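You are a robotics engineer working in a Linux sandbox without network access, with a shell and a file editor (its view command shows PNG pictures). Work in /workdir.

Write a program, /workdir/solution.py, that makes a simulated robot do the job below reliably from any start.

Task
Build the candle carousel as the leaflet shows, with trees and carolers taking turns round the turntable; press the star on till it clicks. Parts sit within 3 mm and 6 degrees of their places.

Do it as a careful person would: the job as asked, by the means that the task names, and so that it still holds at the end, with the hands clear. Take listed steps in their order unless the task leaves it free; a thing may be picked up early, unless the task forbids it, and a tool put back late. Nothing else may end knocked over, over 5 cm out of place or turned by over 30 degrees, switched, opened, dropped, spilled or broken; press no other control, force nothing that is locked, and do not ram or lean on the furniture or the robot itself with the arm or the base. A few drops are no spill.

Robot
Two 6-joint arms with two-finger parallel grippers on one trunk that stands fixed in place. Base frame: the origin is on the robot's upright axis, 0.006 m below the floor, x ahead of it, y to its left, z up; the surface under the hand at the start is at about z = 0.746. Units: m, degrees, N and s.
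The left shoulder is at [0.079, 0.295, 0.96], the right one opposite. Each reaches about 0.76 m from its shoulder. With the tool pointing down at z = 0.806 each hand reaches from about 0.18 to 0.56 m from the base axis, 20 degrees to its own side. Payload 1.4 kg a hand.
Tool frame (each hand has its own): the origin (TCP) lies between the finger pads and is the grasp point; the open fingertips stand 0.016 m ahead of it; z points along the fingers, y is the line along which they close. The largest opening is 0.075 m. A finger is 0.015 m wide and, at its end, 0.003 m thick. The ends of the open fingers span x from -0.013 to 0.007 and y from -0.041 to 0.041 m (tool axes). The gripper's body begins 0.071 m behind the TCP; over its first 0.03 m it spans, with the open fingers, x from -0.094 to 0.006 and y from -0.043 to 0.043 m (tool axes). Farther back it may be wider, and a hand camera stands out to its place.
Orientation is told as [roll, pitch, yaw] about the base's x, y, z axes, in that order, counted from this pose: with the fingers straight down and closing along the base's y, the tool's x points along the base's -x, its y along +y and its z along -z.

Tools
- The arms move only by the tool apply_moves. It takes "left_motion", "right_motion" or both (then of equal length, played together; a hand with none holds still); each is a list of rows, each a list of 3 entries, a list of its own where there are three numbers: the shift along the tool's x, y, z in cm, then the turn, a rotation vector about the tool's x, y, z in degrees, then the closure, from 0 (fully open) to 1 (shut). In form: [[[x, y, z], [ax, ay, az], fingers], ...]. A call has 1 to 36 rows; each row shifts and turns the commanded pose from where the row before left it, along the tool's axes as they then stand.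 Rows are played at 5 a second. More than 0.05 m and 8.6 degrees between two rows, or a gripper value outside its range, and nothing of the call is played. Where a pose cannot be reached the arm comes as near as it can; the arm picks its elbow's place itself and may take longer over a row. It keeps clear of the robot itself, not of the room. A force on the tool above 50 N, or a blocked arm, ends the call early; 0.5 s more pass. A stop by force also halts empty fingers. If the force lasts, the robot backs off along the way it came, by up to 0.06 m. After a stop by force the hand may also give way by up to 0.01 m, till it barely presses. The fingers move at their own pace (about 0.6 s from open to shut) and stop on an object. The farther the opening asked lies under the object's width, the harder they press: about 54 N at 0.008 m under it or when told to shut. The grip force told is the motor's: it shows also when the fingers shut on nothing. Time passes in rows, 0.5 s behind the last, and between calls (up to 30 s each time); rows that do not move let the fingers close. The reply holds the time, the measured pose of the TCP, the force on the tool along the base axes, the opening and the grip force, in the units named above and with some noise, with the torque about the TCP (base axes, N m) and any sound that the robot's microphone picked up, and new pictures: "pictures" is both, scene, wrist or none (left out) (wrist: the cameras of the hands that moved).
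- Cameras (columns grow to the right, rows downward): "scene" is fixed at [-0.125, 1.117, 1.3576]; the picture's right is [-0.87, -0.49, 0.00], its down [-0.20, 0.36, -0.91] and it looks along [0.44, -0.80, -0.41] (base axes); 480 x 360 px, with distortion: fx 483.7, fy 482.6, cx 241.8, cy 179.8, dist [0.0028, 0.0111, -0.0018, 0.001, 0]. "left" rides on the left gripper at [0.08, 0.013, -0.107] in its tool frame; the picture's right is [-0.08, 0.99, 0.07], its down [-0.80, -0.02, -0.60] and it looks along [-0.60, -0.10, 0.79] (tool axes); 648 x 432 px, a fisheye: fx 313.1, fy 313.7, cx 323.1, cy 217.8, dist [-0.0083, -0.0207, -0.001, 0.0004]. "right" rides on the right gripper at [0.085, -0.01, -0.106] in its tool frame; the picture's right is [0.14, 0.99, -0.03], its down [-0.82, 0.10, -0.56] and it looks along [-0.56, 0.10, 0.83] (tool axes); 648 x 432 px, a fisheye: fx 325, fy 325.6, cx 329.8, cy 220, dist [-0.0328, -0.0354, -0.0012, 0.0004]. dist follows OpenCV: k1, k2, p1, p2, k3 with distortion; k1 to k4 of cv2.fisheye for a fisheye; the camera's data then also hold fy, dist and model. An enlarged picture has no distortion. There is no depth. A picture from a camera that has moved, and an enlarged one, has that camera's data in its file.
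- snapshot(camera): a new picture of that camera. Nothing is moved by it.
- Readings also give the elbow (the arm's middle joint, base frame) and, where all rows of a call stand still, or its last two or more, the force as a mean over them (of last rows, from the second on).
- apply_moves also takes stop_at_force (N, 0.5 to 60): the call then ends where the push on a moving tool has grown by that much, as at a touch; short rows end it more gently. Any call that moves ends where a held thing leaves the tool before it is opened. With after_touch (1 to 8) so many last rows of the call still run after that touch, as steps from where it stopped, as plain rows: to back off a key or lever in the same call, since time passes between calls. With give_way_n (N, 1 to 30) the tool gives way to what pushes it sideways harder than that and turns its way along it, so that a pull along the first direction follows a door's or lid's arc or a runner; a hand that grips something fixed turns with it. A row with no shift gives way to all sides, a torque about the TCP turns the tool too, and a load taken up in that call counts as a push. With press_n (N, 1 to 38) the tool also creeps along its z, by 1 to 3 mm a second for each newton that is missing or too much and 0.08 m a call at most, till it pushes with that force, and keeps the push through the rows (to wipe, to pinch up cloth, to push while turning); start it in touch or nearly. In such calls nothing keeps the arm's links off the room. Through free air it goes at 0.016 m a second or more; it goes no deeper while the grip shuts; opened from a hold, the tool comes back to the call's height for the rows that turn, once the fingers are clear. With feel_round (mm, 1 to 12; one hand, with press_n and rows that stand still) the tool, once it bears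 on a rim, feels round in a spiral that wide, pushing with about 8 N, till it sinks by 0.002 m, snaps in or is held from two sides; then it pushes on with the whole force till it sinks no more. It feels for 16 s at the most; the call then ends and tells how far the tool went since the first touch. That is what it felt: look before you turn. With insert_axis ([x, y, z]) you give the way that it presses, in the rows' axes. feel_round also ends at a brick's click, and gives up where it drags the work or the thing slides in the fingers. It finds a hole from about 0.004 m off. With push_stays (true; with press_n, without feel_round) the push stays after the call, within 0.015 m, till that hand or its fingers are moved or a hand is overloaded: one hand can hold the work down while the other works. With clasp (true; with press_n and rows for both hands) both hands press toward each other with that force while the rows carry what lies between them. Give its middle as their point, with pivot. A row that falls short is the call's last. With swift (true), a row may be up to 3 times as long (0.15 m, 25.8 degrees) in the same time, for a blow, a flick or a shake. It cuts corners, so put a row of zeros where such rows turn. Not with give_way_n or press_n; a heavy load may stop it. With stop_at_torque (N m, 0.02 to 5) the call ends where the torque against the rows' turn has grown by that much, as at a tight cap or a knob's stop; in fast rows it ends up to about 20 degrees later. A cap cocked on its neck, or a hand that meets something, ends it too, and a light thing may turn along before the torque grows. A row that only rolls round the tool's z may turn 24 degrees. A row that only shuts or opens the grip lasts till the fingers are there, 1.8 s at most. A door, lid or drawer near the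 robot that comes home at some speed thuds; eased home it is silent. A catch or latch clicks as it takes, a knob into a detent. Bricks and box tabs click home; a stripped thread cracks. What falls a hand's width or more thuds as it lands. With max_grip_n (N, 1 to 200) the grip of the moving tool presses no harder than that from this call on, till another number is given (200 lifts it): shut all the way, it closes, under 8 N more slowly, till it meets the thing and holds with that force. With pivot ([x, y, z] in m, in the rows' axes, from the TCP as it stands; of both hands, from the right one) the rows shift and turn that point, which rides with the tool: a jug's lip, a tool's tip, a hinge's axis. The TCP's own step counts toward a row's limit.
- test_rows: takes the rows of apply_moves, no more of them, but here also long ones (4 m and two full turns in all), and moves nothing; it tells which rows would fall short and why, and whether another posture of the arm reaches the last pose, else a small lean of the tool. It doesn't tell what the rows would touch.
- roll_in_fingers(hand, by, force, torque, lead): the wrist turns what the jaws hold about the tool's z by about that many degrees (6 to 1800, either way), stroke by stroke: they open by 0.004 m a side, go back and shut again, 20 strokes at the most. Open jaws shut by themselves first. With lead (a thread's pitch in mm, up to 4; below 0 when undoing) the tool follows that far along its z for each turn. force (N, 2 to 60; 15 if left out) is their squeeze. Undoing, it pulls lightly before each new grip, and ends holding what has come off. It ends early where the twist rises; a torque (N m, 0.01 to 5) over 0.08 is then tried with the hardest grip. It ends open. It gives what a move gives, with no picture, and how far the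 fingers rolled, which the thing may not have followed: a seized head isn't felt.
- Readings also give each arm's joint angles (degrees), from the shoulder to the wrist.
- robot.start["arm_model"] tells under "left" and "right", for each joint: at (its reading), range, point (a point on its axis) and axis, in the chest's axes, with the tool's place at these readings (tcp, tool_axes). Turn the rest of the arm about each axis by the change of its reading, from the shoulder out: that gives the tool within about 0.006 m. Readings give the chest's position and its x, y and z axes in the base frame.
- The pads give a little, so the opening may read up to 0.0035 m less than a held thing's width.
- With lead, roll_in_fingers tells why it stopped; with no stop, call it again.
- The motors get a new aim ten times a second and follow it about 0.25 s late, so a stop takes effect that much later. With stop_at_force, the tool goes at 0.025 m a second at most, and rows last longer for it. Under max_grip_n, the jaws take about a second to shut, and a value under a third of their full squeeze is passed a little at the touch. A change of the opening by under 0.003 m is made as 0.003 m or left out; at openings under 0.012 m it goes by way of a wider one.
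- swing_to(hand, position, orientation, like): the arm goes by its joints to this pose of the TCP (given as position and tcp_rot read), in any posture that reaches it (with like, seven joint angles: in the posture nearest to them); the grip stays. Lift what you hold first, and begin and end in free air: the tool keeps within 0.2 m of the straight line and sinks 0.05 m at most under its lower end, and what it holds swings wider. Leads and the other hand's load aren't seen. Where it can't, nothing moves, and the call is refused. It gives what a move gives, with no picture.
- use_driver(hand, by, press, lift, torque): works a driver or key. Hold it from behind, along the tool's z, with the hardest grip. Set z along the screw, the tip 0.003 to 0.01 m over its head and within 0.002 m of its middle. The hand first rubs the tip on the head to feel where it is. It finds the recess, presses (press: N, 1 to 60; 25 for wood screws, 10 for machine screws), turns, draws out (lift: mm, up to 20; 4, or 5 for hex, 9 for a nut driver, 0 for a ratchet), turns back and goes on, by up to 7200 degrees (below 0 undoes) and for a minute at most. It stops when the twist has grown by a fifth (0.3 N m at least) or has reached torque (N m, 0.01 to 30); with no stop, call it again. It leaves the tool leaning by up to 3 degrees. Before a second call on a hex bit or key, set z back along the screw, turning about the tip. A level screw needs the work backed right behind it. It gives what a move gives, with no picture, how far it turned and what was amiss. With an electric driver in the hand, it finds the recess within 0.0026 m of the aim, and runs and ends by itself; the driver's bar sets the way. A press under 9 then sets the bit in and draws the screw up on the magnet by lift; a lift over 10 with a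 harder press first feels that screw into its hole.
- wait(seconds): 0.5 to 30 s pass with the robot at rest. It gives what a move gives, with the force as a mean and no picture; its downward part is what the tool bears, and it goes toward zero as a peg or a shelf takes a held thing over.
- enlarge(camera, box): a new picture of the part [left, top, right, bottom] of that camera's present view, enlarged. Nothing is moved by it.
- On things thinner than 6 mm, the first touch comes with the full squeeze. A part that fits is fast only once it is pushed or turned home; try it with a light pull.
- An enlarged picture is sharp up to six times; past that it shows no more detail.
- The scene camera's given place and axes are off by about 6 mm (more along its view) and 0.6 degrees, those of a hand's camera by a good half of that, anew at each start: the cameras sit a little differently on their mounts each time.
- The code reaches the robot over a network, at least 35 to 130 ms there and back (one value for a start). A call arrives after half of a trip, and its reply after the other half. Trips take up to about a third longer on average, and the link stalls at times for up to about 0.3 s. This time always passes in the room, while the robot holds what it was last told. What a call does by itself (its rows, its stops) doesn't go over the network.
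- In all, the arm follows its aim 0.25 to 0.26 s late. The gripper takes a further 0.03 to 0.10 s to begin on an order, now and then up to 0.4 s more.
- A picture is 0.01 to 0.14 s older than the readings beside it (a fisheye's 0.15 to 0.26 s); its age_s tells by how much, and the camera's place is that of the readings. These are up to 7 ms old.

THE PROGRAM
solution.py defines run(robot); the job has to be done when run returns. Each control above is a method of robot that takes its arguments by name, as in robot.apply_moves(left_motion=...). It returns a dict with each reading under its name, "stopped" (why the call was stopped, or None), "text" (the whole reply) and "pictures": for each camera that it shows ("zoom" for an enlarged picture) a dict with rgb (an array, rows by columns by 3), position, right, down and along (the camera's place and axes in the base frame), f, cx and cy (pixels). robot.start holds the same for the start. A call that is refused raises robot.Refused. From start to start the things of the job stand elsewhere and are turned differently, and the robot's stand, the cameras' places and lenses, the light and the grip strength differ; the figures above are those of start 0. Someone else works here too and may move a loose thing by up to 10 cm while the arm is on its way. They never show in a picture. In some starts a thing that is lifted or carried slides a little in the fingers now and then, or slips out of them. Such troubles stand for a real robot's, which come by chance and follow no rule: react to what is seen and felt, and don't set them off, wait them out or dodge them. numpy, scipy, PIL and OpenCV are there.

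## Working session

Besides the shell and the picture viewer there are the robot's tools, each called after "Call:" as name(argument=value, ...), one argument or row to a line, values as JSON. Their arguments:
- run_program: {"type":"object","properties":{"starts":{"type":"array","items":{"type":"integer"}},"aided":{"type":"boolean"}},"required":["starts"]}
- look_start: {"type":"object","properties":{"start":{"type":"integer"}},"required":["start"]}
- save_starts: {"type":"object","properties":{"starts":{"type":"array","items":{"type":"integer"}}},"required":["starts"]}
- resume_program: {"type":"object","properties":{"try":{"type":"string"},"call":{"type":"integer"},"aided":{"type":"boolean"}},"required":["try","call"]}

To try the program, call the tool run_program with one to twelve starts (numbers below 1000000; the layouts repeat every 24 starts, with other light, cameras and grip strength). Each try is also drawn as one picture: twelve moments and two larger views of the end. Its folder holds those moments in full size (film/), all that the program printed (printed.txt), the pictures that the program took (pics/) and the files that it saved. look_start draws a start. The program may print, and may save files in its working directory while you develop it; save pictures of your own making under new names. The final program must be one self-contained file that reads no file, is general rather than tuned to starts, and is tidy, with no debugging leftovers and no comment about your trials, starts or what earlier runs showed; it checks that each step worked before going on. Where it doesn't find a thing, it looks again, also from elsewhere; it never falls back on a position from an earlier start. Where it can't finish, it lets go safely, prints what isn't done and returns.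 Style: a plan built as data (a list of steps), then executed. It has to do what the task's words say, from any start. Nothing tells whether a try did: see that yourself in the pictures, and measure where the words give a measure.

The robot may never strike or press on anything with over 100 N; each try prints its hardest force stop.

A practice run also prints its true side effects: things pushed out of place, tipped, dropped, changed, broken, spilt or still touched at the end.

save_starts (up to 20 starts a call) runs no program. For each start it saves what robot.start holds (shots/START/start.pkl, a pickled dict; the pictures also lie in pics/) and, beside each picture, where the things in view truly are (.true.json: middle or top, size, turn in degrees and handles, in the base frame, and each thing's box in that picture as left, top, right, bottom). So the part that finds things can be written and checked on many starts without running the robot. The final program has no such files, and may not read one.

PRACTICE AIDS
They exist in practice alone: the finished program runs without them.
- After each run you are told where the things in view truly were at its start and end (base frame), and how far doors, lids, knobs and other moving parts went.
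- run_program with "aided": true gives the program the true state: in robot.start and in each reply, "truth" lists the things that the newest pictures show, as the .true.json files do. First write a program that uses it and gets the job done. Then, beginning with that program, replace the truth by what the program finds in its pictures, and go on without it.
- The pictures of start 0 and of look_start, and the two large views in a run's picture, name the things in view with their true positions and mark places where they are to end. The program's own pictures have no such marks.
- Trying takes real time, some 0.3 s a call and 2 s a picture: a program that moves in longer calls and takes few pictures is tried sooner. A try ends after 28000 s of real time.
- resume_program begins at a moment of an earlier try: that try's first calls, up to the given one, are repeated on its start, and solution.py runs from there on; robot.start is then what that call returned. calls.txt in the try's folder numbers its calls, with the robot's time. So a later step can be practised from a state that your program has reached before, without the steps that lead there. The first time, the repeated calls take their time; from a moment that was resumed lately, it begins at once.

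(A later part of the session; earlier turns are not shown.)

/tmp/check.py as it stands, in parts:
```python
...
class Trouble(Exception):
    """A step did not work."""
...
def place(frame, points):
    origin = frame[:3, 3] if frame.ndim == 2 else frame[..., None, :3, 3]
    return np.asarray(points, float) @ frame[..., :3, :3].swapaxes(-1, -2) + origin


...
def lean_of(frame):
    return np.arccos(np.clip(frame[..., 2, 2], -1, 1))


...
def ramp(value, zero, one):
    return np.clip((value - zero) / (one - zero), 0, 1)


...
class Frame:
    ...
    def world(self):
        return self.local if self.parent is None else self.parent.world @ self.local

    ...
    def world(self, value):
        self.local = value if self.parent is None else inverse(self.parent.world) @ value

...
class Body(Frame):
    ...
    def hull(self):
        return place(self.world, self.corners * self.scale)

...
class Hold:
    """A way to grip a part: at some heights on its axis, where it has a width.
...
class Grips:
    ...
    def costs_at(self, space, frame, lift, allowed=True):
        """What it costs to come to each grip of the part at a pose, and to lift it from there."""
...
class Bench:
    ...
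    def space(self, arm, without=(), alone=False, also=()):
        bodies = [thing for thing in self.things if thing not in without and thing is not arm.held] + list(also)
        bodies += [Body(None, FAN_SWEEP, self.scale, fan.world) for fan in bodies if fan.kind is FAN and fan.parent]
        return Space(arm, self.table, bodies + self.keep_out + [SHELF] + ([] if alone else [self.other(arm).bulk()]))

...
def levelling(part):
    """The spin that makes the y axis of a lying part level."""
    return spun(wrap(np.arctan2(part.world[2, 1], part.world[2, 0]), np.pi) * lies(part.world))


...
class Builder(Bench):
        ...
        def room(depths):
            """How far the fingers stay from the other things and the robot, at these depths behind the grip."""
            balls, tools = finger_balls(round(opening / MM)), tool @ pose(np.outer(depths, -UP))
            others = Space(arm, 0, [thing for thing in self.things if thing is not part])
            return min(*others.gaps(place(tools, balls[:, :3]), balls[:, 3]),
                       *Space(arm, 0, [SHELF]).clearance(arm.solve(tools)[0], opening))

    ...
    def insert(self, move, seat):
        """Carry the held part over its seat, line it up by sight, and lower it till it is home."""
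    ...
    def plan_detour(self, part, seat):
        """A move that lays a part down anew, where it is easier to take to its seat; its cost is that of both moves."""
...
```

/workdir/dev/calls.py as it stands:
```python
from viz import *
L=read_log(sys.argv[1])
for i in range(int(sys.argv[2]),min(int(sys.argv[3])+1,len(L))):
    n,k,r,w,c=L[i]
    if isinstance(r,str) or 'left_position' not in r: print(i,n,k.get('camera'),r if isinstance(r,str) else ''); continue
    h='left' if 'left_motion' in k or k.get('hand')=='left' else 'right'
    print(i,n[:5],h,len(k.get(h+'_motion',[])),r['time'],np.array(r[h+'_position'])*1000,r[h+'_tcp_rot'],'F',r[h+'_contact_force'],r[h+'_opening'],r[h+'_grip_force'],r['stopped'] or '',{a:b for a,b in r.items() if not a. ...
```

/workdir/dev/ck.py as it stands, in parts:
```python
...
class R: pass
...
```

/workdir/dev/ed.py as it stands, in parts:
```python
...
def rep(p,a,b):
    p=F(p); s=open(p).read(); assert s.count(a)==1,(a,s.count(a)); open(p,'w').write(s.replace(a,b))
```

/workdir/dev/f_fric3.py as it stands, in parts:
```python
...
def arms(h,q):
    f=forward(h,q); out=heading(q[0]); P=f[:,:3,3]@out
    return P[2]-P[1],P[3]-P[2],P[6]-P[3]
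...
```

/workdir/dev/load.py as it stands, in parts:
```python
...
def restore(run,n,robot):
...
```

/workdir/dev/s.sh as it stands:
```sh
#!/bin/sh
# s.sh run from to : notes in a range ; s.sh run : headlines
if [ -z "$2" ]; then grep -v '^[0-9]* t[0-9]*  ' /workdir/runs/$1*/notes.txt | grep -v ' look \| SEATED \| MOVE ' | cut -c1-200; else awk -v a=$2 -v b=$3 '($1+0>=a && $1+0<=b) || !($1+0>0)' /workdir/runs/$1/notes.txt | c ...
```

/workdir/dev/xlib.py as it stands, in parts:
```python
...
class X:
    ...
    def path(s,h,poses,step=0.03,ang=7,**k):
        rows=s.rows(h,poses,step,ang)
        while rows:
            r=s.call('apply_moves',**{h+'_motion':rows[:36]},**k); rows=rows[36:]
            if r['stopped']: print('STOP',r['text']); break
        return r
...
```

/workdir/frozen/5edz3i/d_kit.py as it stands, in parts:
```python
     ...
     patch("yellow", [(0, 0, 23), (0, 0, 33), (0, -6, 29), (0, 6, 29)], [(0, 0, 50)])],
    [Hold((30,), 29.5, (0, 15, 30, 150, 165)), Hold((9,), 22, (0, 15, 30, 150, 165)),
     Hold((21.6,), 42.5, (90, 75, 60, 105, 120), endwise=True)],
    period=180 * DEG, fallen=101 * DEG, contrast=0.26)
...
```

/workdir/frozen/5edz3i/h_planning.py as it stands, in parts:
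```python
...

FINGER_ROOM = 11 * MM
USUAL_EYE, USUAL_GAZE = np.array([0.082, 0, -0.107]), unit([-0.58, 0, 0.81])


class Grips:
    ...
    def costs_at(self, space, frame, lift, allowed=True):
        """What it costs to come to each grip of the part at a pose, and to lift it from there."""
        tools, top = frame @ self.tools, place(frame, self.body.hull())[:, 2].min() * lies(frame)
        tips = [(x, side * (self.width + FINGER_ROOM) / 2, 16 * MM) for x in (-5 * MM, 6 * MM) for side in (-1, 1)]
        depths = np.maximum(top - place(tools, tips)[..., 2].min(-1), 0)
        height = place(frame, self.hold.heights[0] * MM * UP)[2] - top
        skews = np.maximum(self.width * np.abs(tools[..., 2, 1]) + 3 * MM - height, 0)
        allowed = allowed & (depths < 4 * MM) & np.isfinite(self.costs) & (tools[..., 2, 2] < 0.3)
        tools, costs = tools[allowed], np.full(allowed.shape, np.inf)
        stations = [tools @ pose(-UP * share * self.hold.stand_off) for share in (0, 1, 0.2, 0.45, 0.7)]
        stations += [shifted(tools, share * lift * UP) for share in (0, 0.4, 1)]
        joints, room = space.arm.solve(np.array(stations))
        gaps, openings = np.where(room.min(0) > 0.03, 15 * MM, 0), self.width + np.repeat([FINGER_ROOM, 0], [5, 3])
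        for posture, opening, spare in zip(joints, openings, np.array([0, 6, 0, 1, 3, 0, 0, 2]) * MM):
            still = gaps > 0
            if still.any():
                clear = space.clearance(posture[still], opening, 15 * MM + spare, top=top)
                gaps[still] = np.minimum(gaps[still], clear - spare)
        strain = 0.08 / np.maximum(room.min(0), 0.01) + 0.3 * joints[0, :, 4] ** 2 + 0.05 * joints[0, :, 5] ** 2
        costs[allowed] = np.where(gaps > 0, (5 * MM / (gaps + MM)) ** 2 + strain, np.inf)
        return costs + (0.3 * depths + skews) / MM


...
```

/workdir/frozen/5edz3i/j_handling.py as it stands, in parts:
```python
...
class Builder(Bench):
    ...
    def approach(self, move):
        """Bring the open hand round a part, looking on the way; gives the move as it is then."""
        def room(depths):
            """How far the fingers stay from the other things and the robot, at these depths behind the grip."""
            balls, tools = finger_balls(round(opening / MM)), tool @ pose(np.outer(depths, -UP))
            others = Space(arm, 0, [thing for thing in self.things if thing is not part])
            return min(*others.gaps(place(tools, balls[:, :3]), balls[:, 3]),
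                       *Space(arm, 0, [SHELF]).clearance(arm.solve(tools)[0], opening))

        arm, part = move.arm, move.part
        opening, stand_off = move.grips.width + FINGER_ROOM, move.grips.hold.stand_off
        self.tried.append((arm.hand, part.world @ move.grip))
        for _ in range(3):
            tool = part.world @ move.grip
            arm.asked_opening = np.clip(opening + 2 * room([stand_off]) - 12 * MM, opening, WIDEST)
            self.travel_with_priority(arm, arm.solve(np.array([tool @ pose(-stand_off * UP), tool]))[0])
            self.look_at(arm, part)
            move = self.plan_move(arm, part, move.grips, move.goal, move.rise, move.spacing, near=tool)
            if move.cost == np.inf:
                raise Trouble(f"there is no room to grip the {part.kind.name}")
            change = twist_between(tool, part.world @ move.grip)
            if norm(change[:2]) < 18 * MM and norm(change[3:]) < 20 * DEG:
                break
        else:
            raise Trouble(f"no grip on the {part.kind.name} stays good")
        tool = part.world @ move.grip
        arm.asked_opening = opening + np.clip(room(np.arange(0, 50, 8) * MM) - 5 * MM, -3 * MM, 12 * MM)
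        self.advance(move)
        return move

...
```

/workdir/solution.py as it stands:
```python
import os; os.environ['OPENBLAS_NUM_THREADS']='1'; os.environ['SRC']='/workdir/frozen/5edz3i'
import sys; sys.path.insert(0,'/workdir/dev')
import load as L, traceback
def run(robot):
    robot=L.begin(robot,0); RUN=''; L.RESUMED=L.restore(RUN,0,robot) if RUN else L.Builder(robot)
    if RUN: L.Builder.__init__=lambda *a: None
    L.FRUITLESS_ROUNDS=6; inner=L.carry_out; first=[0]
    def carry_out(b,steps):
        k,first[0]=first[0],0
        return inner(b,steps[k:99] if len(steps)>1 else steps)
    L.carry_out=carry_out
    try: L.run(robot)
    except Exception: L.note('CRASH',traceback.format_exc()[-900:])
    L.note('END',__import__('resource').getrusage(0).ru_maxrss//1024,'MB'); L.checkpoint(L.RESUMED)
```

```bash
cd /workdir/dev && cat ed.py par.sh && python - <<'E'
from ed import *
rep('h','''        height = place(frame, self.hold.heights[0] * MM * UP)[2] - top
        skews = np.maximum(self.width * np.abs(tools[..., 2, 1]) + 3 * MM - height, 0)
''','''        ends = place(frame, np.outer(self.hold.heights[0] * MM + SIDES * self.hold.endwise * self.width / 2, UP))
        rises = np.copysign(self.width, tools[..., :3, 1] @ frame[:3, 2]) * tools[..., 2, 1]
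        skews = np.maximum(np.maximum(rises[..., None] * SIDES, 0) + top + 3 * MM - ends[:, 2], 0).max(-1)
''')
rep('h','return costs + (0.3 * depths + skews) / MM','return costs + (0.3 * depths + skews * (1 + 3 * self.hold.endwise)) / MM')
rep('h','FINGER_ROOM = 11 * MM\n','FINGER_ROOM = 11 * MM\nSIDES = np.array([1, -1])\n')
rep('d','''Hold((9,), 22, (0, 15, 30, 150, 165)),
     Hold((21.6,)''','''Hold((9,), 22, (0, 15, 30, 150, 165)),
     Hold((6, 3), 18.3, (0, 15, 30, 150, 165)), Hold((21.6,)''')
E
python t_why.py 030_start95 501 | grep -A3 '^left' ; python t_why.py 030_start95 548 | grep -A3 '^left'; grep -n "STAGE star\|TROUBLE" ../runs/029_start71/notes.txt ../runs/029_start68/notes.txt | cut -c1-150
```

```text
import glob
def F(p): return glob.glob('/workdir/src/'+p+'*')[0] if len(p)==1 else p
def sub(p,a,b,new):
    p=F(p); s=open(p).read(); assert s.count(a)==1,(a,s.count(a)); i=s.index(a); j=s.index(b,i+1) if b else len(s); open(p,'w').write(s[:i]+new+s[j:])
def rep(p,a,b):
    p=F(p); s=open(p).read(); assert s.count(a)==1,(a,s.count(a)); open(p,'w').write(s.replace(a,b))
export OMP_NUM_THREADS=1 OPENBLAS_NUM_THREADS=1; f=$1; shift; python $f 0 "$@" > /tmp/o0 2>&1 & python $f 1 "$@" > /tmp/o1 2>&1; wait; cat /tmp/o0 /tmp/o1 | sort -n -s -k1,1
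left (30,) 29.5 allowed 134 reach at grip 44 reach all 17 best cost inf
   spin 180 z [-0.35 -0.11 -0.93] y [-0.3   0.95  0.  ] gaps [-8. 22. -2.  2. 20. -8.  2. 11.] shelf/own -8.0 room 0.63
   spin 180 z [-0.47 -0.15 -0.87] y [-0.3   0.95  0.  ] gaps [-5. -8. -2.  1. -1. -2.  2. 10.] shelf/own 10.0 room 0.51
   spin 180 z [-0.22 -0.07 -0.97] y [-0.3   0.95  0.  ] gaps [-13.  22.  -2.   4.  21. -13.   2.  11.] shelf/own -13.0 room 0.63
left (9,) 22 allowed 352 reach at grip 118 reach all 68 best cost 11.37
   spin 195 z [-0.28 -0.32 -0.9 ] y [-0.25  0.93 -0.26] gaps [ 1. 26.  5. 13. 20.  1.  3. 17.] shelf/own 1.0 room 0.56
   spin 210 z [-0.36 -0.53 -0.77] y [-0.19  0.85 -0.49] gaps [ 1. 30.  6. 14. 27.  1.  3. 12.] shelf/own 2.0 room 0.35
   spin 180 z [-0.35 -0.11 -0.93] y [-0.3   0.95  0.  ] gaps [-0.  3.  3.  6.  7.  4.  8. 14.] shelf/own 11.0 room 0.59
left (6, 3) 18.3 allowed 786 reach at grip 243 reach all 151 best cost 4.4
   spin 195 z [-0.28 -0.32 -0.9 ] y [-0.25  0.93 -0.26] gaps [ 3. 25. 10. 15. 20.  3.  6. 17.] shelf/own 3.0 room 0.55
   spin 195 z [-0.28 -0.32 -0.9 ] y [-0.25  0.93 -0.26] gaps [ 2. 25.  7. 15. 20.  2.  4. 17.] shelf/own 2.0 room 0.56
   spin 210 z [-0.36 -0.53 -0.77] y [-0.19  0.85 -0.49] gaps [ 0. 30.  7. 20. 28.  3.  8. 16.] shelf/own 8.0 room 0.33
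left (21.6,) 42.5 allowed 1378 reach at grip 749 reach all 606 best cost 4.84
   spin 105 z [-0.13 -0.03 -0.99] y [-0.99 -0.03  0.13] gaps [ 7. 21. 10. 11. 15.  7. 11. 11.] shelf/own 8.0 room 0.45
   spin 105 z [-0.14  0.1  -0.99] y [-0.99 -0.07  0.13] gaps [ 7. 21.  7.  8. 14.  6. 10. 12.] shelf/own 7.0 room 0.4
   spin 105 z [-0.13 -0.17 -0.98] y [-0.99  0.01  0.13] gaps [ 6. 19. 11. 13. 16.  6. 10. 12.] shelf/own 9.0 room 0.51
left (30,) 29.5 allowed 276 reach at grip 123 reach all 103 best cost inf
   spin 180 z [-0.36 -0.39 -0.85] y [-0.73  0.68 -0.  ] gaps [-4. 30.  3. 10. 16. -4.  4.  8.] shelf/own 4.0 room 0.55
   spin 195 z [-0.45 -0.14 -0.88] y [-0.71  0.65  0.26] gaps [-6.  2. -2.  1.  8. -4.  2.  4.] shelf/own 17.0 room 0.57
   spin 180 z [-0.44 -0.47 -0.76] y [-0.73  0.68 -0.  ] gaps [-6. 30.  2. 12. 19. -6.  4.  9.] shelf/own 17.0 room 0.42
left (9,) 22 allowed 306 reach at grip 151 reach all 132 best cost inf
   spin 180 z [-0.44 -0.47 -0.76] y [-0.73  0.68 -0.  ] gaps [-6. 30. -1.  3. 11. -7.  2.  3.] shelf/own 4.0 room 0.47
   spin 180 z [-0.44 -0.47 -0.76] y [-0.73  0.68 -0.  ] gaps [-9. 21. -4.  1.  8. -9. -1.  4.] shelf/own 1.0 room 0.5
   spin 180 z [-0.36 -0.39 -0.85] y [-0.73  0.68 -0.  ] gaps [-9. 30. -2.  1. 12. -9.  2.  4.] shelf/own -9.0 room 0.59
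left (6, 3) 18.3 allowed 690 reach at grip 354 reach all 304 best cost inf
   spin 180 z [-0.44 -0.47 -0.76] y [-0.73  0.68 -0.  ] gaps [-7. 24. -1.  3. 11. -7.  2.  5.] shelf/own 1.0 room 0.48
   spin 180 z [-0.44 -0.47 -0.76] y [-0.73  0.68 -0.  ] gaps [-7. 22. -1.  2.  9. -7.  0.  5.] shelf/own -1.0 room 0.49
   spin 180 z [-0.44 -0.47 -0.76] y [-0.73  0.68 -0.  ] gaps [-9. 21. -4.  1.  8. -9. -1.  4.] shelf/own -1.0 room 0.51
left (21.6,) 42.5 allowed 2034 reach at grip 1038 reach all 852 best cost inf
   spin 90 z [-0.28  0.3  -0.91] y [0.68 0.73 0.03] gaps [-4. 30.  3.  6. 12. -4. -0. 12.] shelf/own -1.0 room 0.57
   spin 75 z [-0.21 -0.12 -0.97] y [ 0.82  0.51 -0.25] gaps [-4. 26.  0.  9. 19. -4. -1. 10.] shelf/own 6.0 room 0.44
   spin 75 z [-0.24  0.18 -0.95] y [ 0.82  0.56 -0.1 ] gaps [-4. 30.  0.  3. 11. -4. -4.  9.] shelf/own 11.0 room 0.48
../runs/029_start71/notes.txt:370:517 t732 TROUBLE stand the candles in the cups : the candle did not go in 
../runs/029_start71/notes.txt:445:617 t933 TROUBLE stand the candles in the cups : the candle does not sit in its place 
../runs/029_start71/notes.txt:458:660 t1050 TROUBLE stand the candles in the cups : the candle is not where it was 
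../runs/029_start71/notes.txt:473:707 t1170 TROUBLE stand the candles in the cups : the candle is not where it was 
../runs/029_start71/notes.txt:483:741 t1243 TROUBLE stand the candles in the cups : the candle is not where it was 
../runs/029_start71/notes.txt:556:862 t1467 STAGE star left 12.93 for inf hold (21.60)
../runs/029_start71/notes.txt:559:865 t1483 TROUBLE put the star on the fan : there is no room to grip the star 
../runs/029_start71/notes.txt:564:897 t1548 STAGE star left 14.45 for inf hold (21.60)
../runs/029_start71/notes.txt:565:898 t1561 TROUBLE put the star on the fan : there is no room for the left arm 
../runs/029_start71/notes.txt:570:929 t1619 STAGE star left 17.72 for inf hold (21.60)
../runs/029_start71/notes.txt:579:943 t1653 STAGE star right 4.83 for 6.97 hold (9)
../runs/029_start71/notes.txt:587:956 t1685 TROUBLE put the star on the fan : the hand did not get to the star 
../runs/029_start71/notes.txt:592:990 t1749 STAGE star left 6.72 for 12.08 hold (9)
../runs/029_start68/notes.txt:356:491 t706 STAGE star left 14.48 for inf hold (21.60)
```

```bash
cd /workdir/dev && python - <<'E'
from ed import *
rep('h','FINGER_ROOM = 11 * MM\n','FINGER_ROOM = 11 * MM\nBRUSH, BRUSH_COST = 5 * MM, 25.0\n')
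rep('h','''        """What it costs to come to each grip of the part at a pose, and to lift it from there."""
''','''        """What it costs to come to each grip of the part at a pose, and to lift it from there.

        As a last resort the hand may brush a neighbour, since the arm is soft.
        """
''')
rep('h','''        gaps, openings = np.where(room.min(0) > 0.03, 15 * MM, 0), self.width + np.repeat([FINGER_ROOM, 0], [5, 3])
''','''        gaps, openings = np.where(room.min(0) > 0.03, 15 * MM, -BRUSH), self.width + np.repeat([FINGER_ROOM, 0], [5, 3])
''')
rep('h','still = gaps > 0\n','still = gaps > -BRUSH\n')
rep('h','''        costs[allowed] = np.where(gaps > 0, (5 * MM / (gaps + MM)) ** 2 + strain, np.inf)
''','''        tightness = BRUSH_COST * ((MM / (np.maximum(gaps, 0) + MM)) ** 2 + ramp(gaps, 0, -BRUSH))
        costs[allowed] = np.where(gaps > -BRUSH, tightness + strain, np.inf)
''')
rep('j','''        arm, part = move.arm, move.part
        opening, stand_off = move.grips.width''','''        arm, part, too_dear = move.arm, move.part, move.cost + BRUSH_COST
        opening, stand_off = move.grips.width''')
rep('j','''            if move.cost == np.inf:
                raise Trouble(f"there is no room to grip''','''            if move.cost > too_dear:
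                raise Trouble(f"there is no room to grip''')
E
python t_why.py 030_start95 548 | grep  '^left'; time sh par.sh t_star.py
```

```text
left (30,) 29.5 allowed 276 reach at grip 123 reach all 103 best cost 48.44
left (9,) 22 allowed 306 reach at grip 151 reach all 132 best cost inf
left (6, 3) 18.3 allowed 690 reach at grip 354 reach all 304 best cost inf
left (21.6,) 42.5 allowed 2034 reach at grip 1038 reach all 852 best cost 46.42
0 pos [0.3  0.24] rack [-81.   4.  11.] lean 100 head 12 base [ 0.39 -0.02] l 2.4 2.4 2.2 2.9 r inf 8.5 5.7 3.8 direct 3.2 h30
1 pos [0.35 0.41] rack [-15. 101.  14.] lean 95 head 79 base [0.44 0.09] l 3.7 2.1 2.0 2.3 r inf inf inf inf direct 6.6 h30 detour 4.8 h6
2 pos [0.3  0.22] rack [-101.  -13.   12.] lean 102 head -71 base [0.38 0.02] l 2.4 2.2 2.2 5.4 r inf 49.1 8.3 7.2 direct inf h30 detour 5.8 h9
3 pos [0.23 0.31] rack [-108.   95.   18.] lean 99 head 5 base [ 0.39 -0.03] l 38.6 3.4 3.0 1.3 r inf inf inf 14.8 direct 15.9 h9 detour 5.4 h21
4 pos [0.48 0.24] rack [-38.  92.  12.] lean 102 head -103 base [ 0.41 -0.07] l 2.4 2.2 2.2 5.1 r inf inf inf inf direct 11.5 h9 detour 5.6 h6
5 pos [0.31 0.18] rack [-82. -74.  25.] lean 0 head 178 base [0.39 0.02] l 0.7 6.6 34.5 49.8 r 7.2 45.2 inf inf direct 1.6 h30
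6 pos [0.44 0.29] rack [ -7. -25.  10.] lean 102 head -71 base [0.43 0.08] l 43.9 2.8 2.5 4.7 r inf inf inf inf direct 40.2 h9 detour 5.6 h6
8 pos [0.22 0.32] rack [-131.   90.   22.] lean 94 head 129 base [ 0.41 -0.01] l 2.3 8.9 6.7 2.6 r inf 40.6 36.6 inf direct 46.3 h9 detour 5.3 h30
9 pos [0.41 0.23] rack [-67.  -9.  11.] lean 99 head -49 base [ 0.41 -0.05] l 2.5 2.4 2.4 2.9 r inf 9.0 6.4 3.6 direct 3.6 h30
10 pos [0.33 0.41] rack [-111.  130.    8.] lean 97 head 8 base [0.42 0.07] l 3.6 2.4 2.3 1.6 r inf inf inf inf direct 9.4 h30 detour 5.9 h21
11 pos [0.43 0.29] rack [-29. 123.   7.] lean 99 head -150 base [ 0.36 -0.06] l 5.3 4.7 3.4 6.1 r inf inf inf inf direct 10.5 h9 detour 6.4 h6
12 pos [0.36 0.49] rack [  1. 132.   9.] lean 100 head 15 base [0.43 0.13] l 12.5 2.7 2.7 2.2 r inf inf inf inf direct 10.3 h9 detour 5.8 h9
13 none
14 pos [0.42 0.24] rack [-15.  51.  11.] lean 100 head -3 base [ 0.38 -0.04] l 2.4 2.3 2.3 5.9 r inf 9.4 6.5 9.3 direct 10.7 h9 detour 5.3 h9
15 pos [0.42 0.14] rack [-89. -68.  13.] lean 99 head 119 base [ 0.39 -0.03] l 2.1 1.7 1.7 2.6 r inf inf inf 3.4 direct inf h30 detour 4.7 h6
16 pos [0.38 0.27] rack [-81.  24.  24.] lean 1 head 175 base [ 0.4  -0.04] l 2.8 12.0 38.6 inf r inf inf inf inf direct 8.4 h30 detour 4.1 h30
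17 pos [0.22 0.23] rack [-87.  -2.  12.] lean 96 head 176 base [0.37 0.  ] l 2.4 2.3 2.3 2.9 r inf 54.0 52.7 19.4 direct inf h30 detour 5.5 h6
18 pos [0.45 0.21] rack [-71.   4.  12.] lean 100 head 38 base [ 0.39 -0.04] l 2.8 2.2 2.1 1.7 r 3.0 2.3 2.2 inf direct 43.4 h30 detour 5.4 h6
19 pos [0.34 0.29] rack [-98.  -7.  14.] lean 103 head 57 base [0.41 0.06] l 2.4 2.0 1.8 3.7 r inf 2.3 2.2 inf direct 9.2 h9 detour 5.2 h6
20 pos [0.21 0.41] rack [-113.   79.   11.] lean 99 head -151 base [0.4  0.07] l inf 48.7 36.8 10.9 r inf inf inf inf direct inf h30 detour 22.1 h21
21 pos [0.37 0.08] rack [-96. -39.  10.] lean 103 head -152 base [ 0.33 -0.11] l 2.6 2.4 2.3 5.8 r 2.6 2.0 2.0 5.7 direct 10.8 h9 detour 5.5 h6
22 pos [ 0.42 -0.3 ] rack [  82. -522.   27.] lean 0 head -47 base [ 0.39 -0.03] l 8.0 inf inf 52.9 r 0.7 1.2 1.5 6.0 direct 1.9 h30
23 pos [0.21 0.34] rack [-92.  97.   9.] lean 96 head -163 base [0.4  0.03] l 46.4 48.2 39.3 3.3 r inf inf inf inf direct inf h30 detour 15.8 h21
real	2m46.213s
user	5m25.613s
sys	0m2.121s
```

```bash
cd /workdir/dev && cat > /tmp/t2.py <<'E'
import sys; sys.path.insert(0,'/workdir/dev')
from t_why import *
for RUN,n in [('029_start68',491),('029_start71',862),('029_start71',929),('030_start95',501),('030_start95',548),('030_start75',None)][int(sys.argv[1])::2]:
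    if n is None:
        n=int([l for l in open(f'/workdir/runs/{RUN}/notes.txt') if 'STAGE star' in l][0].split()[0])
    B=restore(RUN,n,R()); st=[t for t in B.things if t.kind is STAR][0]; B.tried=[]
    a=B.arms[0]; sp=B.space(a,[st],alone=True)
    cs=[(g.costs+g.costs_at(sp,st.world@levelling(st),40*MM)).min().round(1) for g in (grips_for(STAR,h,B.scale) for h in STAR.holds)]
    d=B.plan_detour(st,TOP); T=st.world@d.grip; a=d.arm
    tips=place(T,np.array([(0,s*d.grips.width/2,0.016) for s in(-1,1)]))
    print(RUN,n,'mid',(st.middle/MM).round(),'lean',round(lean_of(st.world)/DEG),'err',(B.arms[0].errors[:6]/DEG).round(1),cs,'detour',round(d.cost,1),a.hand,d.grips.hold.heights,'\n   z',T[:3,2].round(2),'tips in star',(st.own(tips)/MM).round(1).tolist(),'tipz',(tips[:,2]/MM).round(1),'low',(st.hull()[:,2].min()/MM).round(1),flush=True)
E
sh par.sh /tmp/t2.py >/dev/null; cat /tmp/o0 /tmp/o1
```

```text
029_start68 491 mid [208. 414. 749.] lean 111 err [-0.4  0.3 -0.1 -1.7 -1.1 -0.7] [np.float64(inf), np.float64(inf), np.float64(34.0), np.float64(9.8)] detour 14.5 left (21.6,) 
   z [-0.12  0.25 -0.96] tips in star [[-2.6, -9.3, 41.0], [-3.5, 14.4, 5.8]] tipz [741.  748.9] low 738.2
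029_start71 929 mid [211. 341. 743.] lean 98 err [ 2.6  1.4 -0.7  4.6 -0.4 -0.3] [np.float64(inf), np.float64(25.2), np.float64(11.2), np.float64(5.9)] detour 15.9 left (21.6,) 
   z [-0.04 -0.13 -0.99] tips in star [[8.8, 11.5, 5.3], [0.3, -9.7, 41.1]] tipz [737.9 738.5] low 735.2
030_start95 548 mid [200. 331. 739.] lean 88 err [ 2.4  1.5 -1.2  4.9 -0.3 -0.7] [np.float64(48.4), np.float64(inf), np.float64(inf), np.float64(46.4)] detour 53.1 left (21.6,) 
   z [-0.17  0.07 -0.98] tips in star [[-1.7, -6.9, 1.0], [-7.4, 3.3, 41.8]] tipz [736.5 732.2] low 729.4
029_start71 862 mid [211. 341. 742.] lean 97 err [ 2.6  1.4 -0.7  4.6 -0.4 -0.3] [np.float64(inf), np.float64(21.2), np.float64(11.5), np.float64(6.5)] detour 12.9 left (21.6,) 
   z [-0.06 -0.14 -0.99] tips in star [[8.6, 11.6, 5.3], [0.5, -9.7, 41.1]] tipz [736.9 738.3] low 734.4
030_start95 501 mid [214. 339. 747.] lean 99 err [ 2.4  1.5 -1.2  4.9 -0.3 -0.7] [np.float64(inf), np.float64(11.4), np.float64(4.4), np.float64(4.8)] detour 10.3 left (6, 3) 
   z [-0.28 -0.32 -0.9 ] tips in star [[1.2, 9.8, 6.3], [5.8, -7.9, 6.3]] tipz [748.5 744.1] low 740.0
030_start75 512 mid [232. 307. 750.] lean 92 err [ 1.5  0.7  0.   0.6 -0.4 -0.1] [np.float64(31.6), np.float64(7.6), np.float64(6.9), np.float64(3.5)] detour 7.4 left (21.6,) 
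   z [-0.03 -0.07 -1.  ] tips in star [[4.5, -1.5, 42.8], [4.5, -1.5, 0.4]] tipz [744.6 746.2] low 741.3
```

```bash
cd /workdir && cat dev/mksol.sh && sh dev/mksol.sh 030_start95 548 11 14 3 && cat solution.py
```

```text
#!/bin/sh
# usage: mksol.sh [run call firststep [laststep [rounds]]]   (firststep 0 = with recovery)
mkdir -p /workdir/frozen; D=$(mktemp -d /workdir/frozen/XXXXXX); cp /workdir/src/*.py $D; chmod 755 $D
cat > /workdir/solution.py <<X
import os; os.environ['OPENBLAS_NUM_THREADS']='1'; os.environ['SRC']='$D'
import sys; sys.path.insert(0,'/workdir/dev')
import load as L, traceback
def run(robot):
    robot=L.begin(robot,${2:-0}); RUN='$1'; L.RESUMED=L.restore(RUN,${2:-0},robot) if RUN else L.Builder(robot)
    if RUN: L.Builder.__init__=lambda *a: None
    L.FRUITLESS_ROUNDS=${5:-4}; inner=L.carry_out; first=[${3:-0}]
    def carry_out(b,steps):
        k,first[0]=first[0],0
        return inner(b,steps[k:${4:-99}] if len(steps)>1 else steps)
    L.carry_out=carry_out
    try: L.run(robot)
    except Exception: L.note('CRASH',traceback.format_exc()[-900:])
    L.note('END',__import__('resource').getrusage(0).ru_maxrss//1024,'MB'); L.checkpoint(L.RESUMED)
X
import os; os.environ['OPENBLAS_NUM_THREADS']='1'; os.environ['SRC']='/workdir/frozen/tZrkAr'
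import sys; sys.path.insert(0,'/workdir/dev')
import load as L, traceback
def run(robot):
    robot=L.begin(robot,548); RUN='030_start95'; L.RESUMED=L.restore(RUN,548,robot) if RUN else L.Builder(robot)
    if RUN: L.Builder.__init__=lambda *a: None
    L.FRUITLESS_ROUNDS=3; inner=L.carry_out; first=[11]
    def carry_out(b,steps):
        k,first[0]=first[0],0
        return inner(b,steps[k:14] if len(steps)>1 else steps)
    L.carry_out=carry_out
    try: L.run(robot)
    except Exception: L.note('CRASH',traceback.format_exc()[-900:])
    L.note('END',__import__('resource').getrusage(0).ru_maxrss//1024,'MB'); L.checkpoint(L.RESUMED)
```

Call:
resume_program(
  try="030_start95",
  call=548,
)

```text
start 95: the program ran to its end; ended at 1222 s after 126 calls; force stops 0; side effects: none; picture: runs/031_start95/film.png
truly, at the start (base frame, m): carousel base middle [0.401, 0.017, 0.749], turned -75.0 degrees; carousel turntable middle [0.35, -0.373, 0.759], turned 145.0 degrees; green fir tree middle [0.213, 0.238, 0.76], turned 8.0 degrees; red caroler middle [0.356, 0.399, 0.757], turned 36.0 degrees; green fir tree middle [0.319, 0.171, 0.765], turned -82.0 degrees; red caroler middle [0.273, 0.213, 0.763], turned 88.0 degrees; carousel pillar middle [0.405, 0.348, 0.799], turned 26.0 degrees; carousel candle middle [0.349, 0.339, 0.772], turned 109.0 degrees; carousel pillar middle [0.39, 0.307, 0.799], turned -146.0 degrees; carousel candle middle [0.357, 0.286, 0.772], turned -47.0 degrees; carousel pillar middle [0.394, 0.244, 0.799], turned 67.0 degrees; carousel candle middle [0.346, 0.219, 0.772], turned -5.0 degrees; carousel pillar middle [0.428, 0.187, 0.799], turned -82.0 degrees; carousel candle middle [0.373, 0.179, 0.772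], turned -82.0 degrees; carousel cross middle [0.369, -0.215, 0.751], turned -85.0 degrees; carousel spindle middle [0.247, 0.3, 0.813], turned -174.0 degrees
truly, at the end (base frame, m): carousel base middle [0.401, 0.017, 0.749], turned -75.0 degrees; carousel turntable middle [0.401, 0.017, 0.771], turned -146.0 degrees; green fir tree middle [0.377, 0.0, 0.794], turned -81.0 degrees; red caroler middle [0.418, -0.008, 0.792], turned -79.0 degrees; green fir tree middle [0.426, 0.033, 0.794], turned 22.0 degrees; red caroler middle [0.385, 0.041, 0.792], turned 105.0 degrees; carousel pillar middle [0.347, 0.049, 0.811], turned -16.0 degrees; carousel candle middle [0.382, 0.094, 0.783], turned 9.0 degrees; carousel pillar middle [0.433, 0.071, 0.811], turned 123.0 degrees; carousel candle middle [0.479, 0.037, 0.783], turned -76.0 degrees; carousel pillar middle [0.369, -0.038, 0.811], turned 8.0 degrees; carousel candle middle [0.325, -0.003, 0.783], turned -1.0 degrees; carousel pillar middle [0.456, -0.016, 0.811], turned -109.0 degrees; carousel candle middle [0.421, -0.06, 0.783], turned -50.0 degrees; carousel cross middle [0.402, 0.018, 0.87], turned -75.0 degrees; carousel spindle middle [0.402, 0.018, 0.841], turned 179.0 degrees
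Could not put the star on the fan: the left arm was stopped in row 24 (left hand): the held thing left the tool; the commanded pose is now the measured one.
The carousel is built.
```

```bash
cd /workdir && sh dev/s.sh 031_start95 548 700 220
```

```text
548 t0 MOVE star [0.0 0.0 33.0] left 48.97 tilt 56.00 (30)
550 t957   near [-6.0 -4.0 5.4 0.2 -0.6 1.4] ()
551 t957   close star [-1.0 -1.1 1.6 -7.3 4.5 0.0] (0.74)
553 t960  approach [1.1 1.5 0.3 -0.0 -0.0 0.2] [-0.4 -0.3 0.4 0.1 -0.1 0.0] open 35.50
554 t962  approach [-0.3 0.3 -1.7 0.2 -0.4 0.1] [-0.3 0.3 -1.7 0.2 -0.4 0.1] open 35.50
559 t968  approach [3.4 4.0 -12.5 1.6 -1.5 -0.3] [2.6 3.1 -4.9 1.1 -1.0 -0.3] open 35.60
560 t969  closed 26.80 of 27.75 [0.9 -0.0 0.4 -0.1 -0.1 0.1] [-0.1 -0.2 4.8]
563 t978   build 1 0.77 ([0.0 0.0 0.0 0.0 0.0 0.0] [-0.8 -2.8 2.6 0.2 -0.3 -0.3])
564 t985 TROUBLE put the star on the fan : the left arm was stopped in row 24 (left hand): the held thing left the tool; the commanded pose is now the measured one 
574 t999   build 2 0.72 ([0.6 0.5 -1.1 0.1 -0.3 -0.2] [-0.7 0.5 2.4 0.0 -0.4 0.2])
574 t999 INSPECT ((turntable 0.69 False) (caroler 0.68 False) (tree 0.53 False) (tree 0.59 False) (caroler 0.56 False) (pillar 0.66 False) (pillar 0.75 False) (pillar 0.57 False) (pillar 0.75 False) (cross 0.60 False) (s
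594 t1040 stock 10 ((star 0.41)) ()
597 t1050   close star [-2.5 5.0 -2.6 0.2 -0.1 -0.5] (0.29 0.25 0.14 0.27 0.23)
597 t1050 scrutiny star [412.2 -55.8 768.1] 0.44 merit 0.23 0.29 spare -0.30
602 t1060 stock 13 ((star 0.80)) ()
605 t1080   close star [2.2 0.9 0.7 8.5 -8.4 2.0] (0.74)
605 t1080  scrutiny star [453.8 138.7 737.1] 100.96 merit 0.82 0.74 spare 0.32
605 t1080 BASE [396.9 26.6 734.0] [0.0 0.0 0.0]
605 t1080 STAGE star left 45.70 for inf hold (6 3)
607 t1104   near [-2.7 6.0 3.2 0.7 -0.9 0.0] ((sta 0.15 0.62))
608 t1104   close star [-5.9 1.5 1.9 0.7 0.2 0.3] (0.90)
609 t1106  approach [-0.4 -0.2 -1.1 -0.1 0.1 -0.0] [-0.4 -0.2 -1.1 -0.1 0.1 -0.0] open 30.10
610 t1108  approach [-0.5 0.1 -0.3 -0.1 0.1 -0.0] [-0.5 0.1 -0.3 -0.1 0.1 -0.0] open 30.10
613 t1112  approach [-1.8 -0.0 -1.9 -0.2 0.4 -0.1] [-1.7 0.3 -1.4 0.2 0.4 -0.1] open 30.10
614 t1113  closed 15.50 of 17.21 [0.0 -0.0 -0.3 -0.0 -0.1 0.0] [-0.4 -0.5 2.7]
617 t1122  bring [0.9 -0.6 0.3 -0.2 -0.2 -0.0] [0.9 -0.6 0.3 -0.2 -0.2 -0.0] [0.7 -0.6 -1.7]
618 t1123  bring [-1.2 4.3 -5.3 1.5 0.4 0.4] [-1.2 4.3 -5.3 1.5 0.4 0.4] [-0.8 0.7 2.7]
620 t1127 MOVE star [0.0 0.0 33.0] left 3.11 tilt 72.00 (30)
622 t1137   near [-0.8 3.5 -2.6 0.1 0.3 0.2] ((tre 0.29 0.76) (car 0.24 0.66))
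623 t1137   close star [1.1 0.2 -3.6 -2.9 10.4 -1.5] (0.89)
625 t1140  approach [0.2 -1.7 1.9 -0.5 -0.2 0.0] [-0.7 0.3 0.8 -0.3 -0.1 0.0] open 41.50
626 t1142  approach [-0.3 -1.2 0.4 -0.5 -0.2 -0.1] [-0.3 -1.2 0.4 -0.5 -0.2 -0.1] open 41.50
629 t1146  approach [-0.3 0.5 -5.0 -0.6 -0.3 0.0] [-0.1 -0.0 -1.7 -0.5 -0.2 0.0] open 41.40
630 t1148  closed 27.00 of 27.75 [0.7 -0.6 -0.1 -0.2 -0.3 -0.0] [0.1 -0.2 1.9]
633 t1154   build 1 0.78 ([0.0 0.0 0.0 0.0 0.0 0.0] [-3.9 -0.8 2.6 0.2 -0.5 -0.1])
637 t1168   build 2 0.76 ([-3.4 2.2 -3.8 0.8 -0.2 -0.5] [0.1 0.5 0.3 -0.1 0.0 0.0])
637 t1168   load (0.45 0.20 0.20 0.37 0.41 0.22 0.28 0.36 0.19 0.37 0.18 0.40 0.29 0.09 0.24 0.30 0.07 0.39 0.15 0.30 0.37 0.06 0.07 0.28 0.04 0.07) [0.7 -2.8 0.2 4.5 0.4 -2.8]
638 t1173  bring [0.4 0.4 0.3 -0.2 -0.2 -0.1] [0.4 0.4 0.3 -0.2 -0.2 -0.1] [-0.4 0.3 0.1]
640 t1173   build 2 0.73 ([-1.4 1.0 0.0 0.0 0.4 0.1] [0.3 0.0 -0.2 0.0 0.0 0.0])
640 t1173   load (0.49 0.43 0.23 0.42 0.44 0.21 0.45 0.45 0.22 0.21 0.06 0.08 0.34 0.17 0.02 0.34 0.15 0.02 0.39 0.23 0.39 0.05 0.10 0.35 0.03 0.02) [-0.4 -0.3 0.5 1.0 -1.0 -0.1]
640 t1173  lined up [1.6 -1.1 0.4 -0.1 0.5 0.7]
641 t1177  bring [0.4 -0.7 0.6 -0.2 -0.1 -0.1] [0.4 -0.7 0.6 -0.2 -0.1 -0.1] [0.7 1.0 -0.1]
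643 t1177   build 2 0.73 ([0.1 -1.1 0.3 -0.0 -0.0 -0.2] [0.0 0.1 0.0 -0.0 0.0 0.0])
643 t1177   load (0.47 0.43 0.21 0.41 0.39 0.43 0.16 0.40 0.41 0.19 0.11 0.18 0.35 0.41 0.10 0.32 0.08 0.03 0.32 0.27 0.11 0.06 -0.01 0.30 0.05 0.01) [0.4 0.2 -0.9 -4.3 1.5 -1.2]
643 t1177  lined up [1.4 0.5 0.3 0.1 -1.2 -4.5]
646 t1183   build 2 0.74 ([0.7 0.9 0.4 0.1 -0.2 0.0] [-0.3 -0.1 0.1 0.0 -0.1 -0.0])
646 t1183   load (0.54) [0.3 -0.0 -0.1 1.1 0.7 0.5]
646 t1183  home 0.00 [0.5 -1.1 0.1 0.1 -0.5 1.2]
650 t1187   build 2 0.74 ([-3.7 1.3 -1.9 0.3 0.6 0.8] [0.5 -0.3 -0.2 0.1 0.1 0.0])
650 t1187 SEATED star [-0.2 -0.0 0.1 -1.3 0.6 -3.4] (0.56 0.62) at [0.3 2.1 209.7]
650 t1187 PRESS left 1.62 lever 17.62
653 t1196   near [-2.1 0.9 0.2 0.5 -0.4 -0.0] ()
654 t1196   close star [1.4 -1.7 -1.8 1.2 -0.9 -3.6] (0.95)
655 t1198  approach [0.1 -0.1 -1.1 -0.1 -0.1 -0.0] [0.1 -0.1 -1.1 -0.1 -0.1 -0.0] open 20.50
656 t1200  approach [1.2 -0.8 -0.5 -0.3 0.1 -0.0] [1.2 -0.8 -0.5 -0.3 0.1 -0.0] open 20.50
659 t1203  approach [1.0 -0.5 0.5 -0.0 -0.1 0.0] [-0.5 -0.4 -1.1 -0.2 0.2 -0.0] open 20.50
660 t1204  pinched 15.20 [-39.2 33.3 -25.4 -18.5 -8.8 -40.1]
661 t1206  press 6 [0.7 -0.2 5.1] [-1.4 1.1 -3.5 0.4 0.5 0.0] thud
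662 t1207  press 9 [-0.4 1.0 5.5] [-2.6 2.1 -4.1 0.6 0.7 0.0] thud
663 t1208  press 12 [-1.3 1.2 9.3] [-3.3 2.8 -4.9 0.8 1.0 0.0] thud
664 t1209  press 15 [-0.9 1.2 10.8] [-4.0 4.2 -6.0 1.4 1.3 0.1] thud
665 t1211  press 18 [-0.7 1.2 12.3] [-7.0 7.3 -7.8 2.2 2.1 0.1] thud
666 t1212  press 21 [0.0 1.4 15.5] [-8.7 9.6 -10.5 2.9 2.5 0.2] thudsnap
674 t1222   build 2 0.71 ([-3.9 0.8 -0.8 0.5 -0.1 -0.0] [-3.9 1.4 3.6 0.2 -0.5 0.3])
674 t1222 INSPECT ((turntable 0.59 False) (caroler 0.57 False) (tree 0.56 False) (tree 0.61 False) (caroler 0.48 False) (pillar 0.68 False) (pillar 0.74 False) (pillar 0.73 False) (pillar 0.73 False) (cross 0.63 False) (
674 t1222 END 342 MB
```

```bash
cd /workdir/dev && python calls.py 031_start95 658 669 | cut -c1-160; grep -h pinched ../runs/0[23]*/notes.txt | awk '{print $4}' | tr '\n' ' '; grep -h -B1 -E "press .*snap" ../runs/0[23]*/notes.txt | grep snap | awk '{print $4}' | tr '\n' ' '
```

```text
658 apply left 2 1202.1 [395.9   6.6 969.5] [3.3, -18.1, -82.6] F [-0.1, 1.0, -0.2] 0.0205 0.1  
659 apply left 2 1203.1 [396.6   5.5 970.2] [3.8, -18.1, -82.8] F [2.5, -1.7, 0.2] 0.0205 0.1  
660 apply left 3 1204.5 [396.1   6.2 968.8] [3.6, -17.9, -82.7] F [-0.2, 0.2, 0.3] 0.0152 51.6  
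661 apply left 3 1205.7 [394.9   7.5 965.1] [3.1, -17.5, -82.5] F [0.7, -0.2, 5.1] 0.0152 51.9  
662 apply left 3 1207.0 [393.9   8.7 964.4] [3.0, -17.2, -82.5] F [-0.4, 1.0, 5.5] 0.0152 52.0  
663 apply left 3 1208.2 [393.3   9.5 963.4] [2.7, -16.9, -82.4] F [-1.3, 1.2, 9.3] 0.0152 52.0  
664 apply left 3 1209.4 [392.8  11.1 962.1] [2.5, -16.3, -82.2] F [-0.9, 1.2, 10.8] 0.0152 52.0  
665 apply left 3 1210.6 [389.9  14.3 959.8] [1.8, -15.3, -82.0] F [-0.7, 1.2, 12.3] 0.0152 51.9  
666 apply left 3 1211.8 [388.7  17.2 956.9] [1.5, -14.6, -81.7] F [0.0, 1.4, 15.5] 0.0152 51.9  {'heard': 'snap'}
667 apply left 4 1213.2 [396.   10.9 963.6] [3.2, -16.8, -82.2] F [-0.6, -0.3, -0.2] 0.0152 51.9  
668 apply left 3 1214.5 [396.   11.8 961.8] [3.3, -16.5, -82.2] F [0.1, -0.2, 0.2] 0.0272 0.0  
669 apply left 5 1216.1 [ 395.2   21.1 1002.6] [3.3, -16.5, -82.3] F [-0.3, -0.5, 0.5] 0.0272 0.1  
15.10 15.40 15.40 15.40 15.10 4.70 5.20 4.80 4.80 5.00 4.80 4.90 15.10 4.60 5.00 15.60 4.60 4.80 5.30 5.30 4.60 4.70 4.60 5.00 4.70 5.20 15.20 6 6 21 18 6 21 15 15 15 27 6 12 18 9 6 6 12 9 9 6 21 
```

View /workdir/runs/031_start95/film.png

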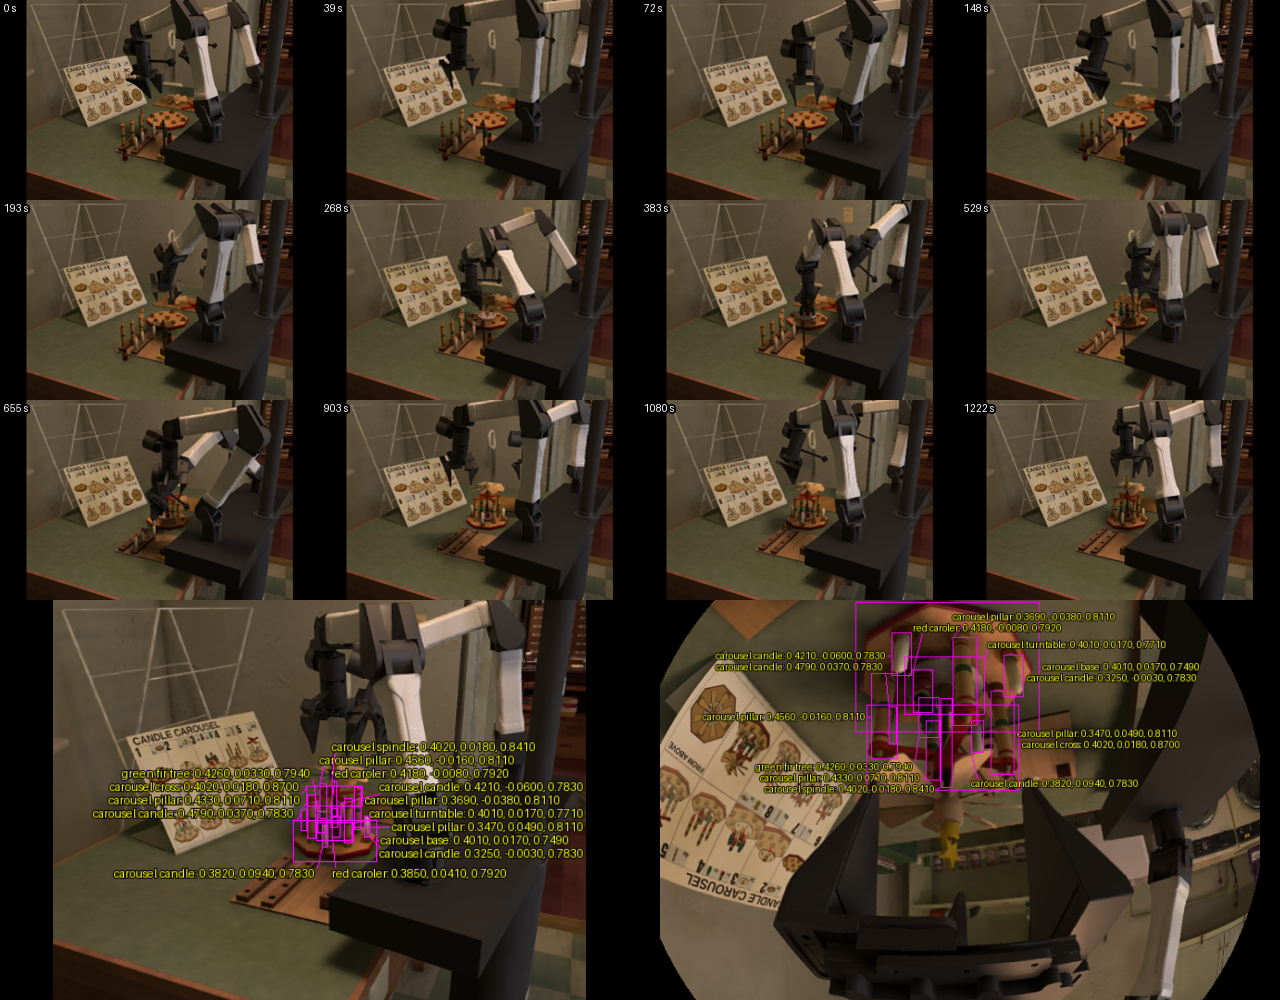

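```bash
cd /workdir/runs && for r in 02[6-9]_* 03*; do [ -f $r/notes.txt ] && awk -v r=$r '/PRESS/{l=$7} /pinched/{p=$4} /press .*snap/{print r,"lever",l,"pinch",p,$0}' $r/notes.txt; done | cut -c1-150
```

```text
026_start55 lever 52.02 pinch 4.80 622 t905  press 21 [0.3 -1.4 17.5] [-1.7 1.5 -4.9 0.8 0.9 0.1] snap
026_start56 lever 52.02 pinch 4.80 603 t981  press 18 [0.4 -0.3 14.3] [0.0 -1.3 -4.7 -0.6 0.2 -0.1] snap
026_start57 lever 34.91 pinch 5.00 615 t849  press 6 [1.3 0.4 6.0] [-0.0 -0.6 -2.3 -0.3 0.1 -0.0] snap
026_start58 lever 34.91 pinch 4.80 601 t855  press 21 [-1.5 0.2 16.8] [-2.5 1.3 -5.7 0.6 1.0 -0.0] snap
026_start59 lever 17.62 pinch 4.90 525 t770  press 15 [0.2 -0.3 12.1] [-0.5 -0.6 -2.5 -0.4 0.5 0.0] snap
026_start60 lever 68.88 pinch 15.10 508 t730  press 15 [-0.8 -0.1 11.9] [-2.6 1.6 -4.9 0.6 1.0 0.1] snap
028_start64 lever 68.88 pinch 5.00 580 t838  press 15 [0.1 -0.9 12.1] [-1.8 -2.4 -4.5 -0.9 0.7 -0.0] snap
028_start67 lever 85.41 pinch 15.60 636 t860  press 27 [0.4 0.9 23.9] [-2.0 -2.3 -8.4 -1.1 1.0 -0.1] snap
028_start69 lever 17.62 pinch 4.60 545 t818  press 6 [-0.4 0.0 4.8] [-0.8 -1.6 -2.3 -0.3 0.5 -0.1] snap
028_start70 lever 17.62 pinch 4.80 747 t1308  press 12 [-1.1 -0.4 9.4] [-2.0 -1.7 -3.3 -0.5 0.7 -0.0] snap
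029_start66 lever 34.91 pinch 5.30 539 t826  press 18 [-0.6 -0.8 13.6] [-1.9 -2.0 -5.0 -0.9 0.9 0.0] snap
029_start68 lever 85.41 pinch 5.30 547 t798  press 9 [-1.2 -0.4 5.3] [-0.5 1.6 -2.7 0.6 0.2 0.1] snap
029_start71 lever 17.62 pinch 4.60 1050 t1853  press 6 [-0.4 -1.0 6.0] [-0.5 0.4 -2.4 0.3 0.4 0.0] snap
030_start73 lever 34.91 pinch 4.70 578 t849  press 6 [0.9 0.2 3.1] [-1.6 0.9 -2.3 0.4 0.8 -0.0] snap
030_start74 lever 34.91 pinch 4.60 540 t822  press 12 [0.2 -1.0 11.3] [-1.0 1.3 -3.3 0.5 0.4 0.1] snap
030_start75 lever 52.02 pinch 5.00 572 t874  press 9 [-0.7 0.1 6.6] [-0.8 -0.1 -3.4 -0.2 0.4 0.0] snap
030_start89 lever 17.62 pinch 4.70 597 t894  press 9 [-0.1 0.5 8.2] [-0.2 0.5 -3.0 -0.4 0.3 -0.0] snap
030_start96 lever 85.41 pinch 5.20 636 t946  press 6 [0.2 0.2 4.2] [-2.0 2.1 -2.8 0.8 0.7 0.0] snap
031_start95 lever 17.62 pinch 15.20 666 t1212  press 21 [0.0 1.4 15.5] [-8.7 9.6 -10.5 2.9 2.5 0.2] thudsnap
```

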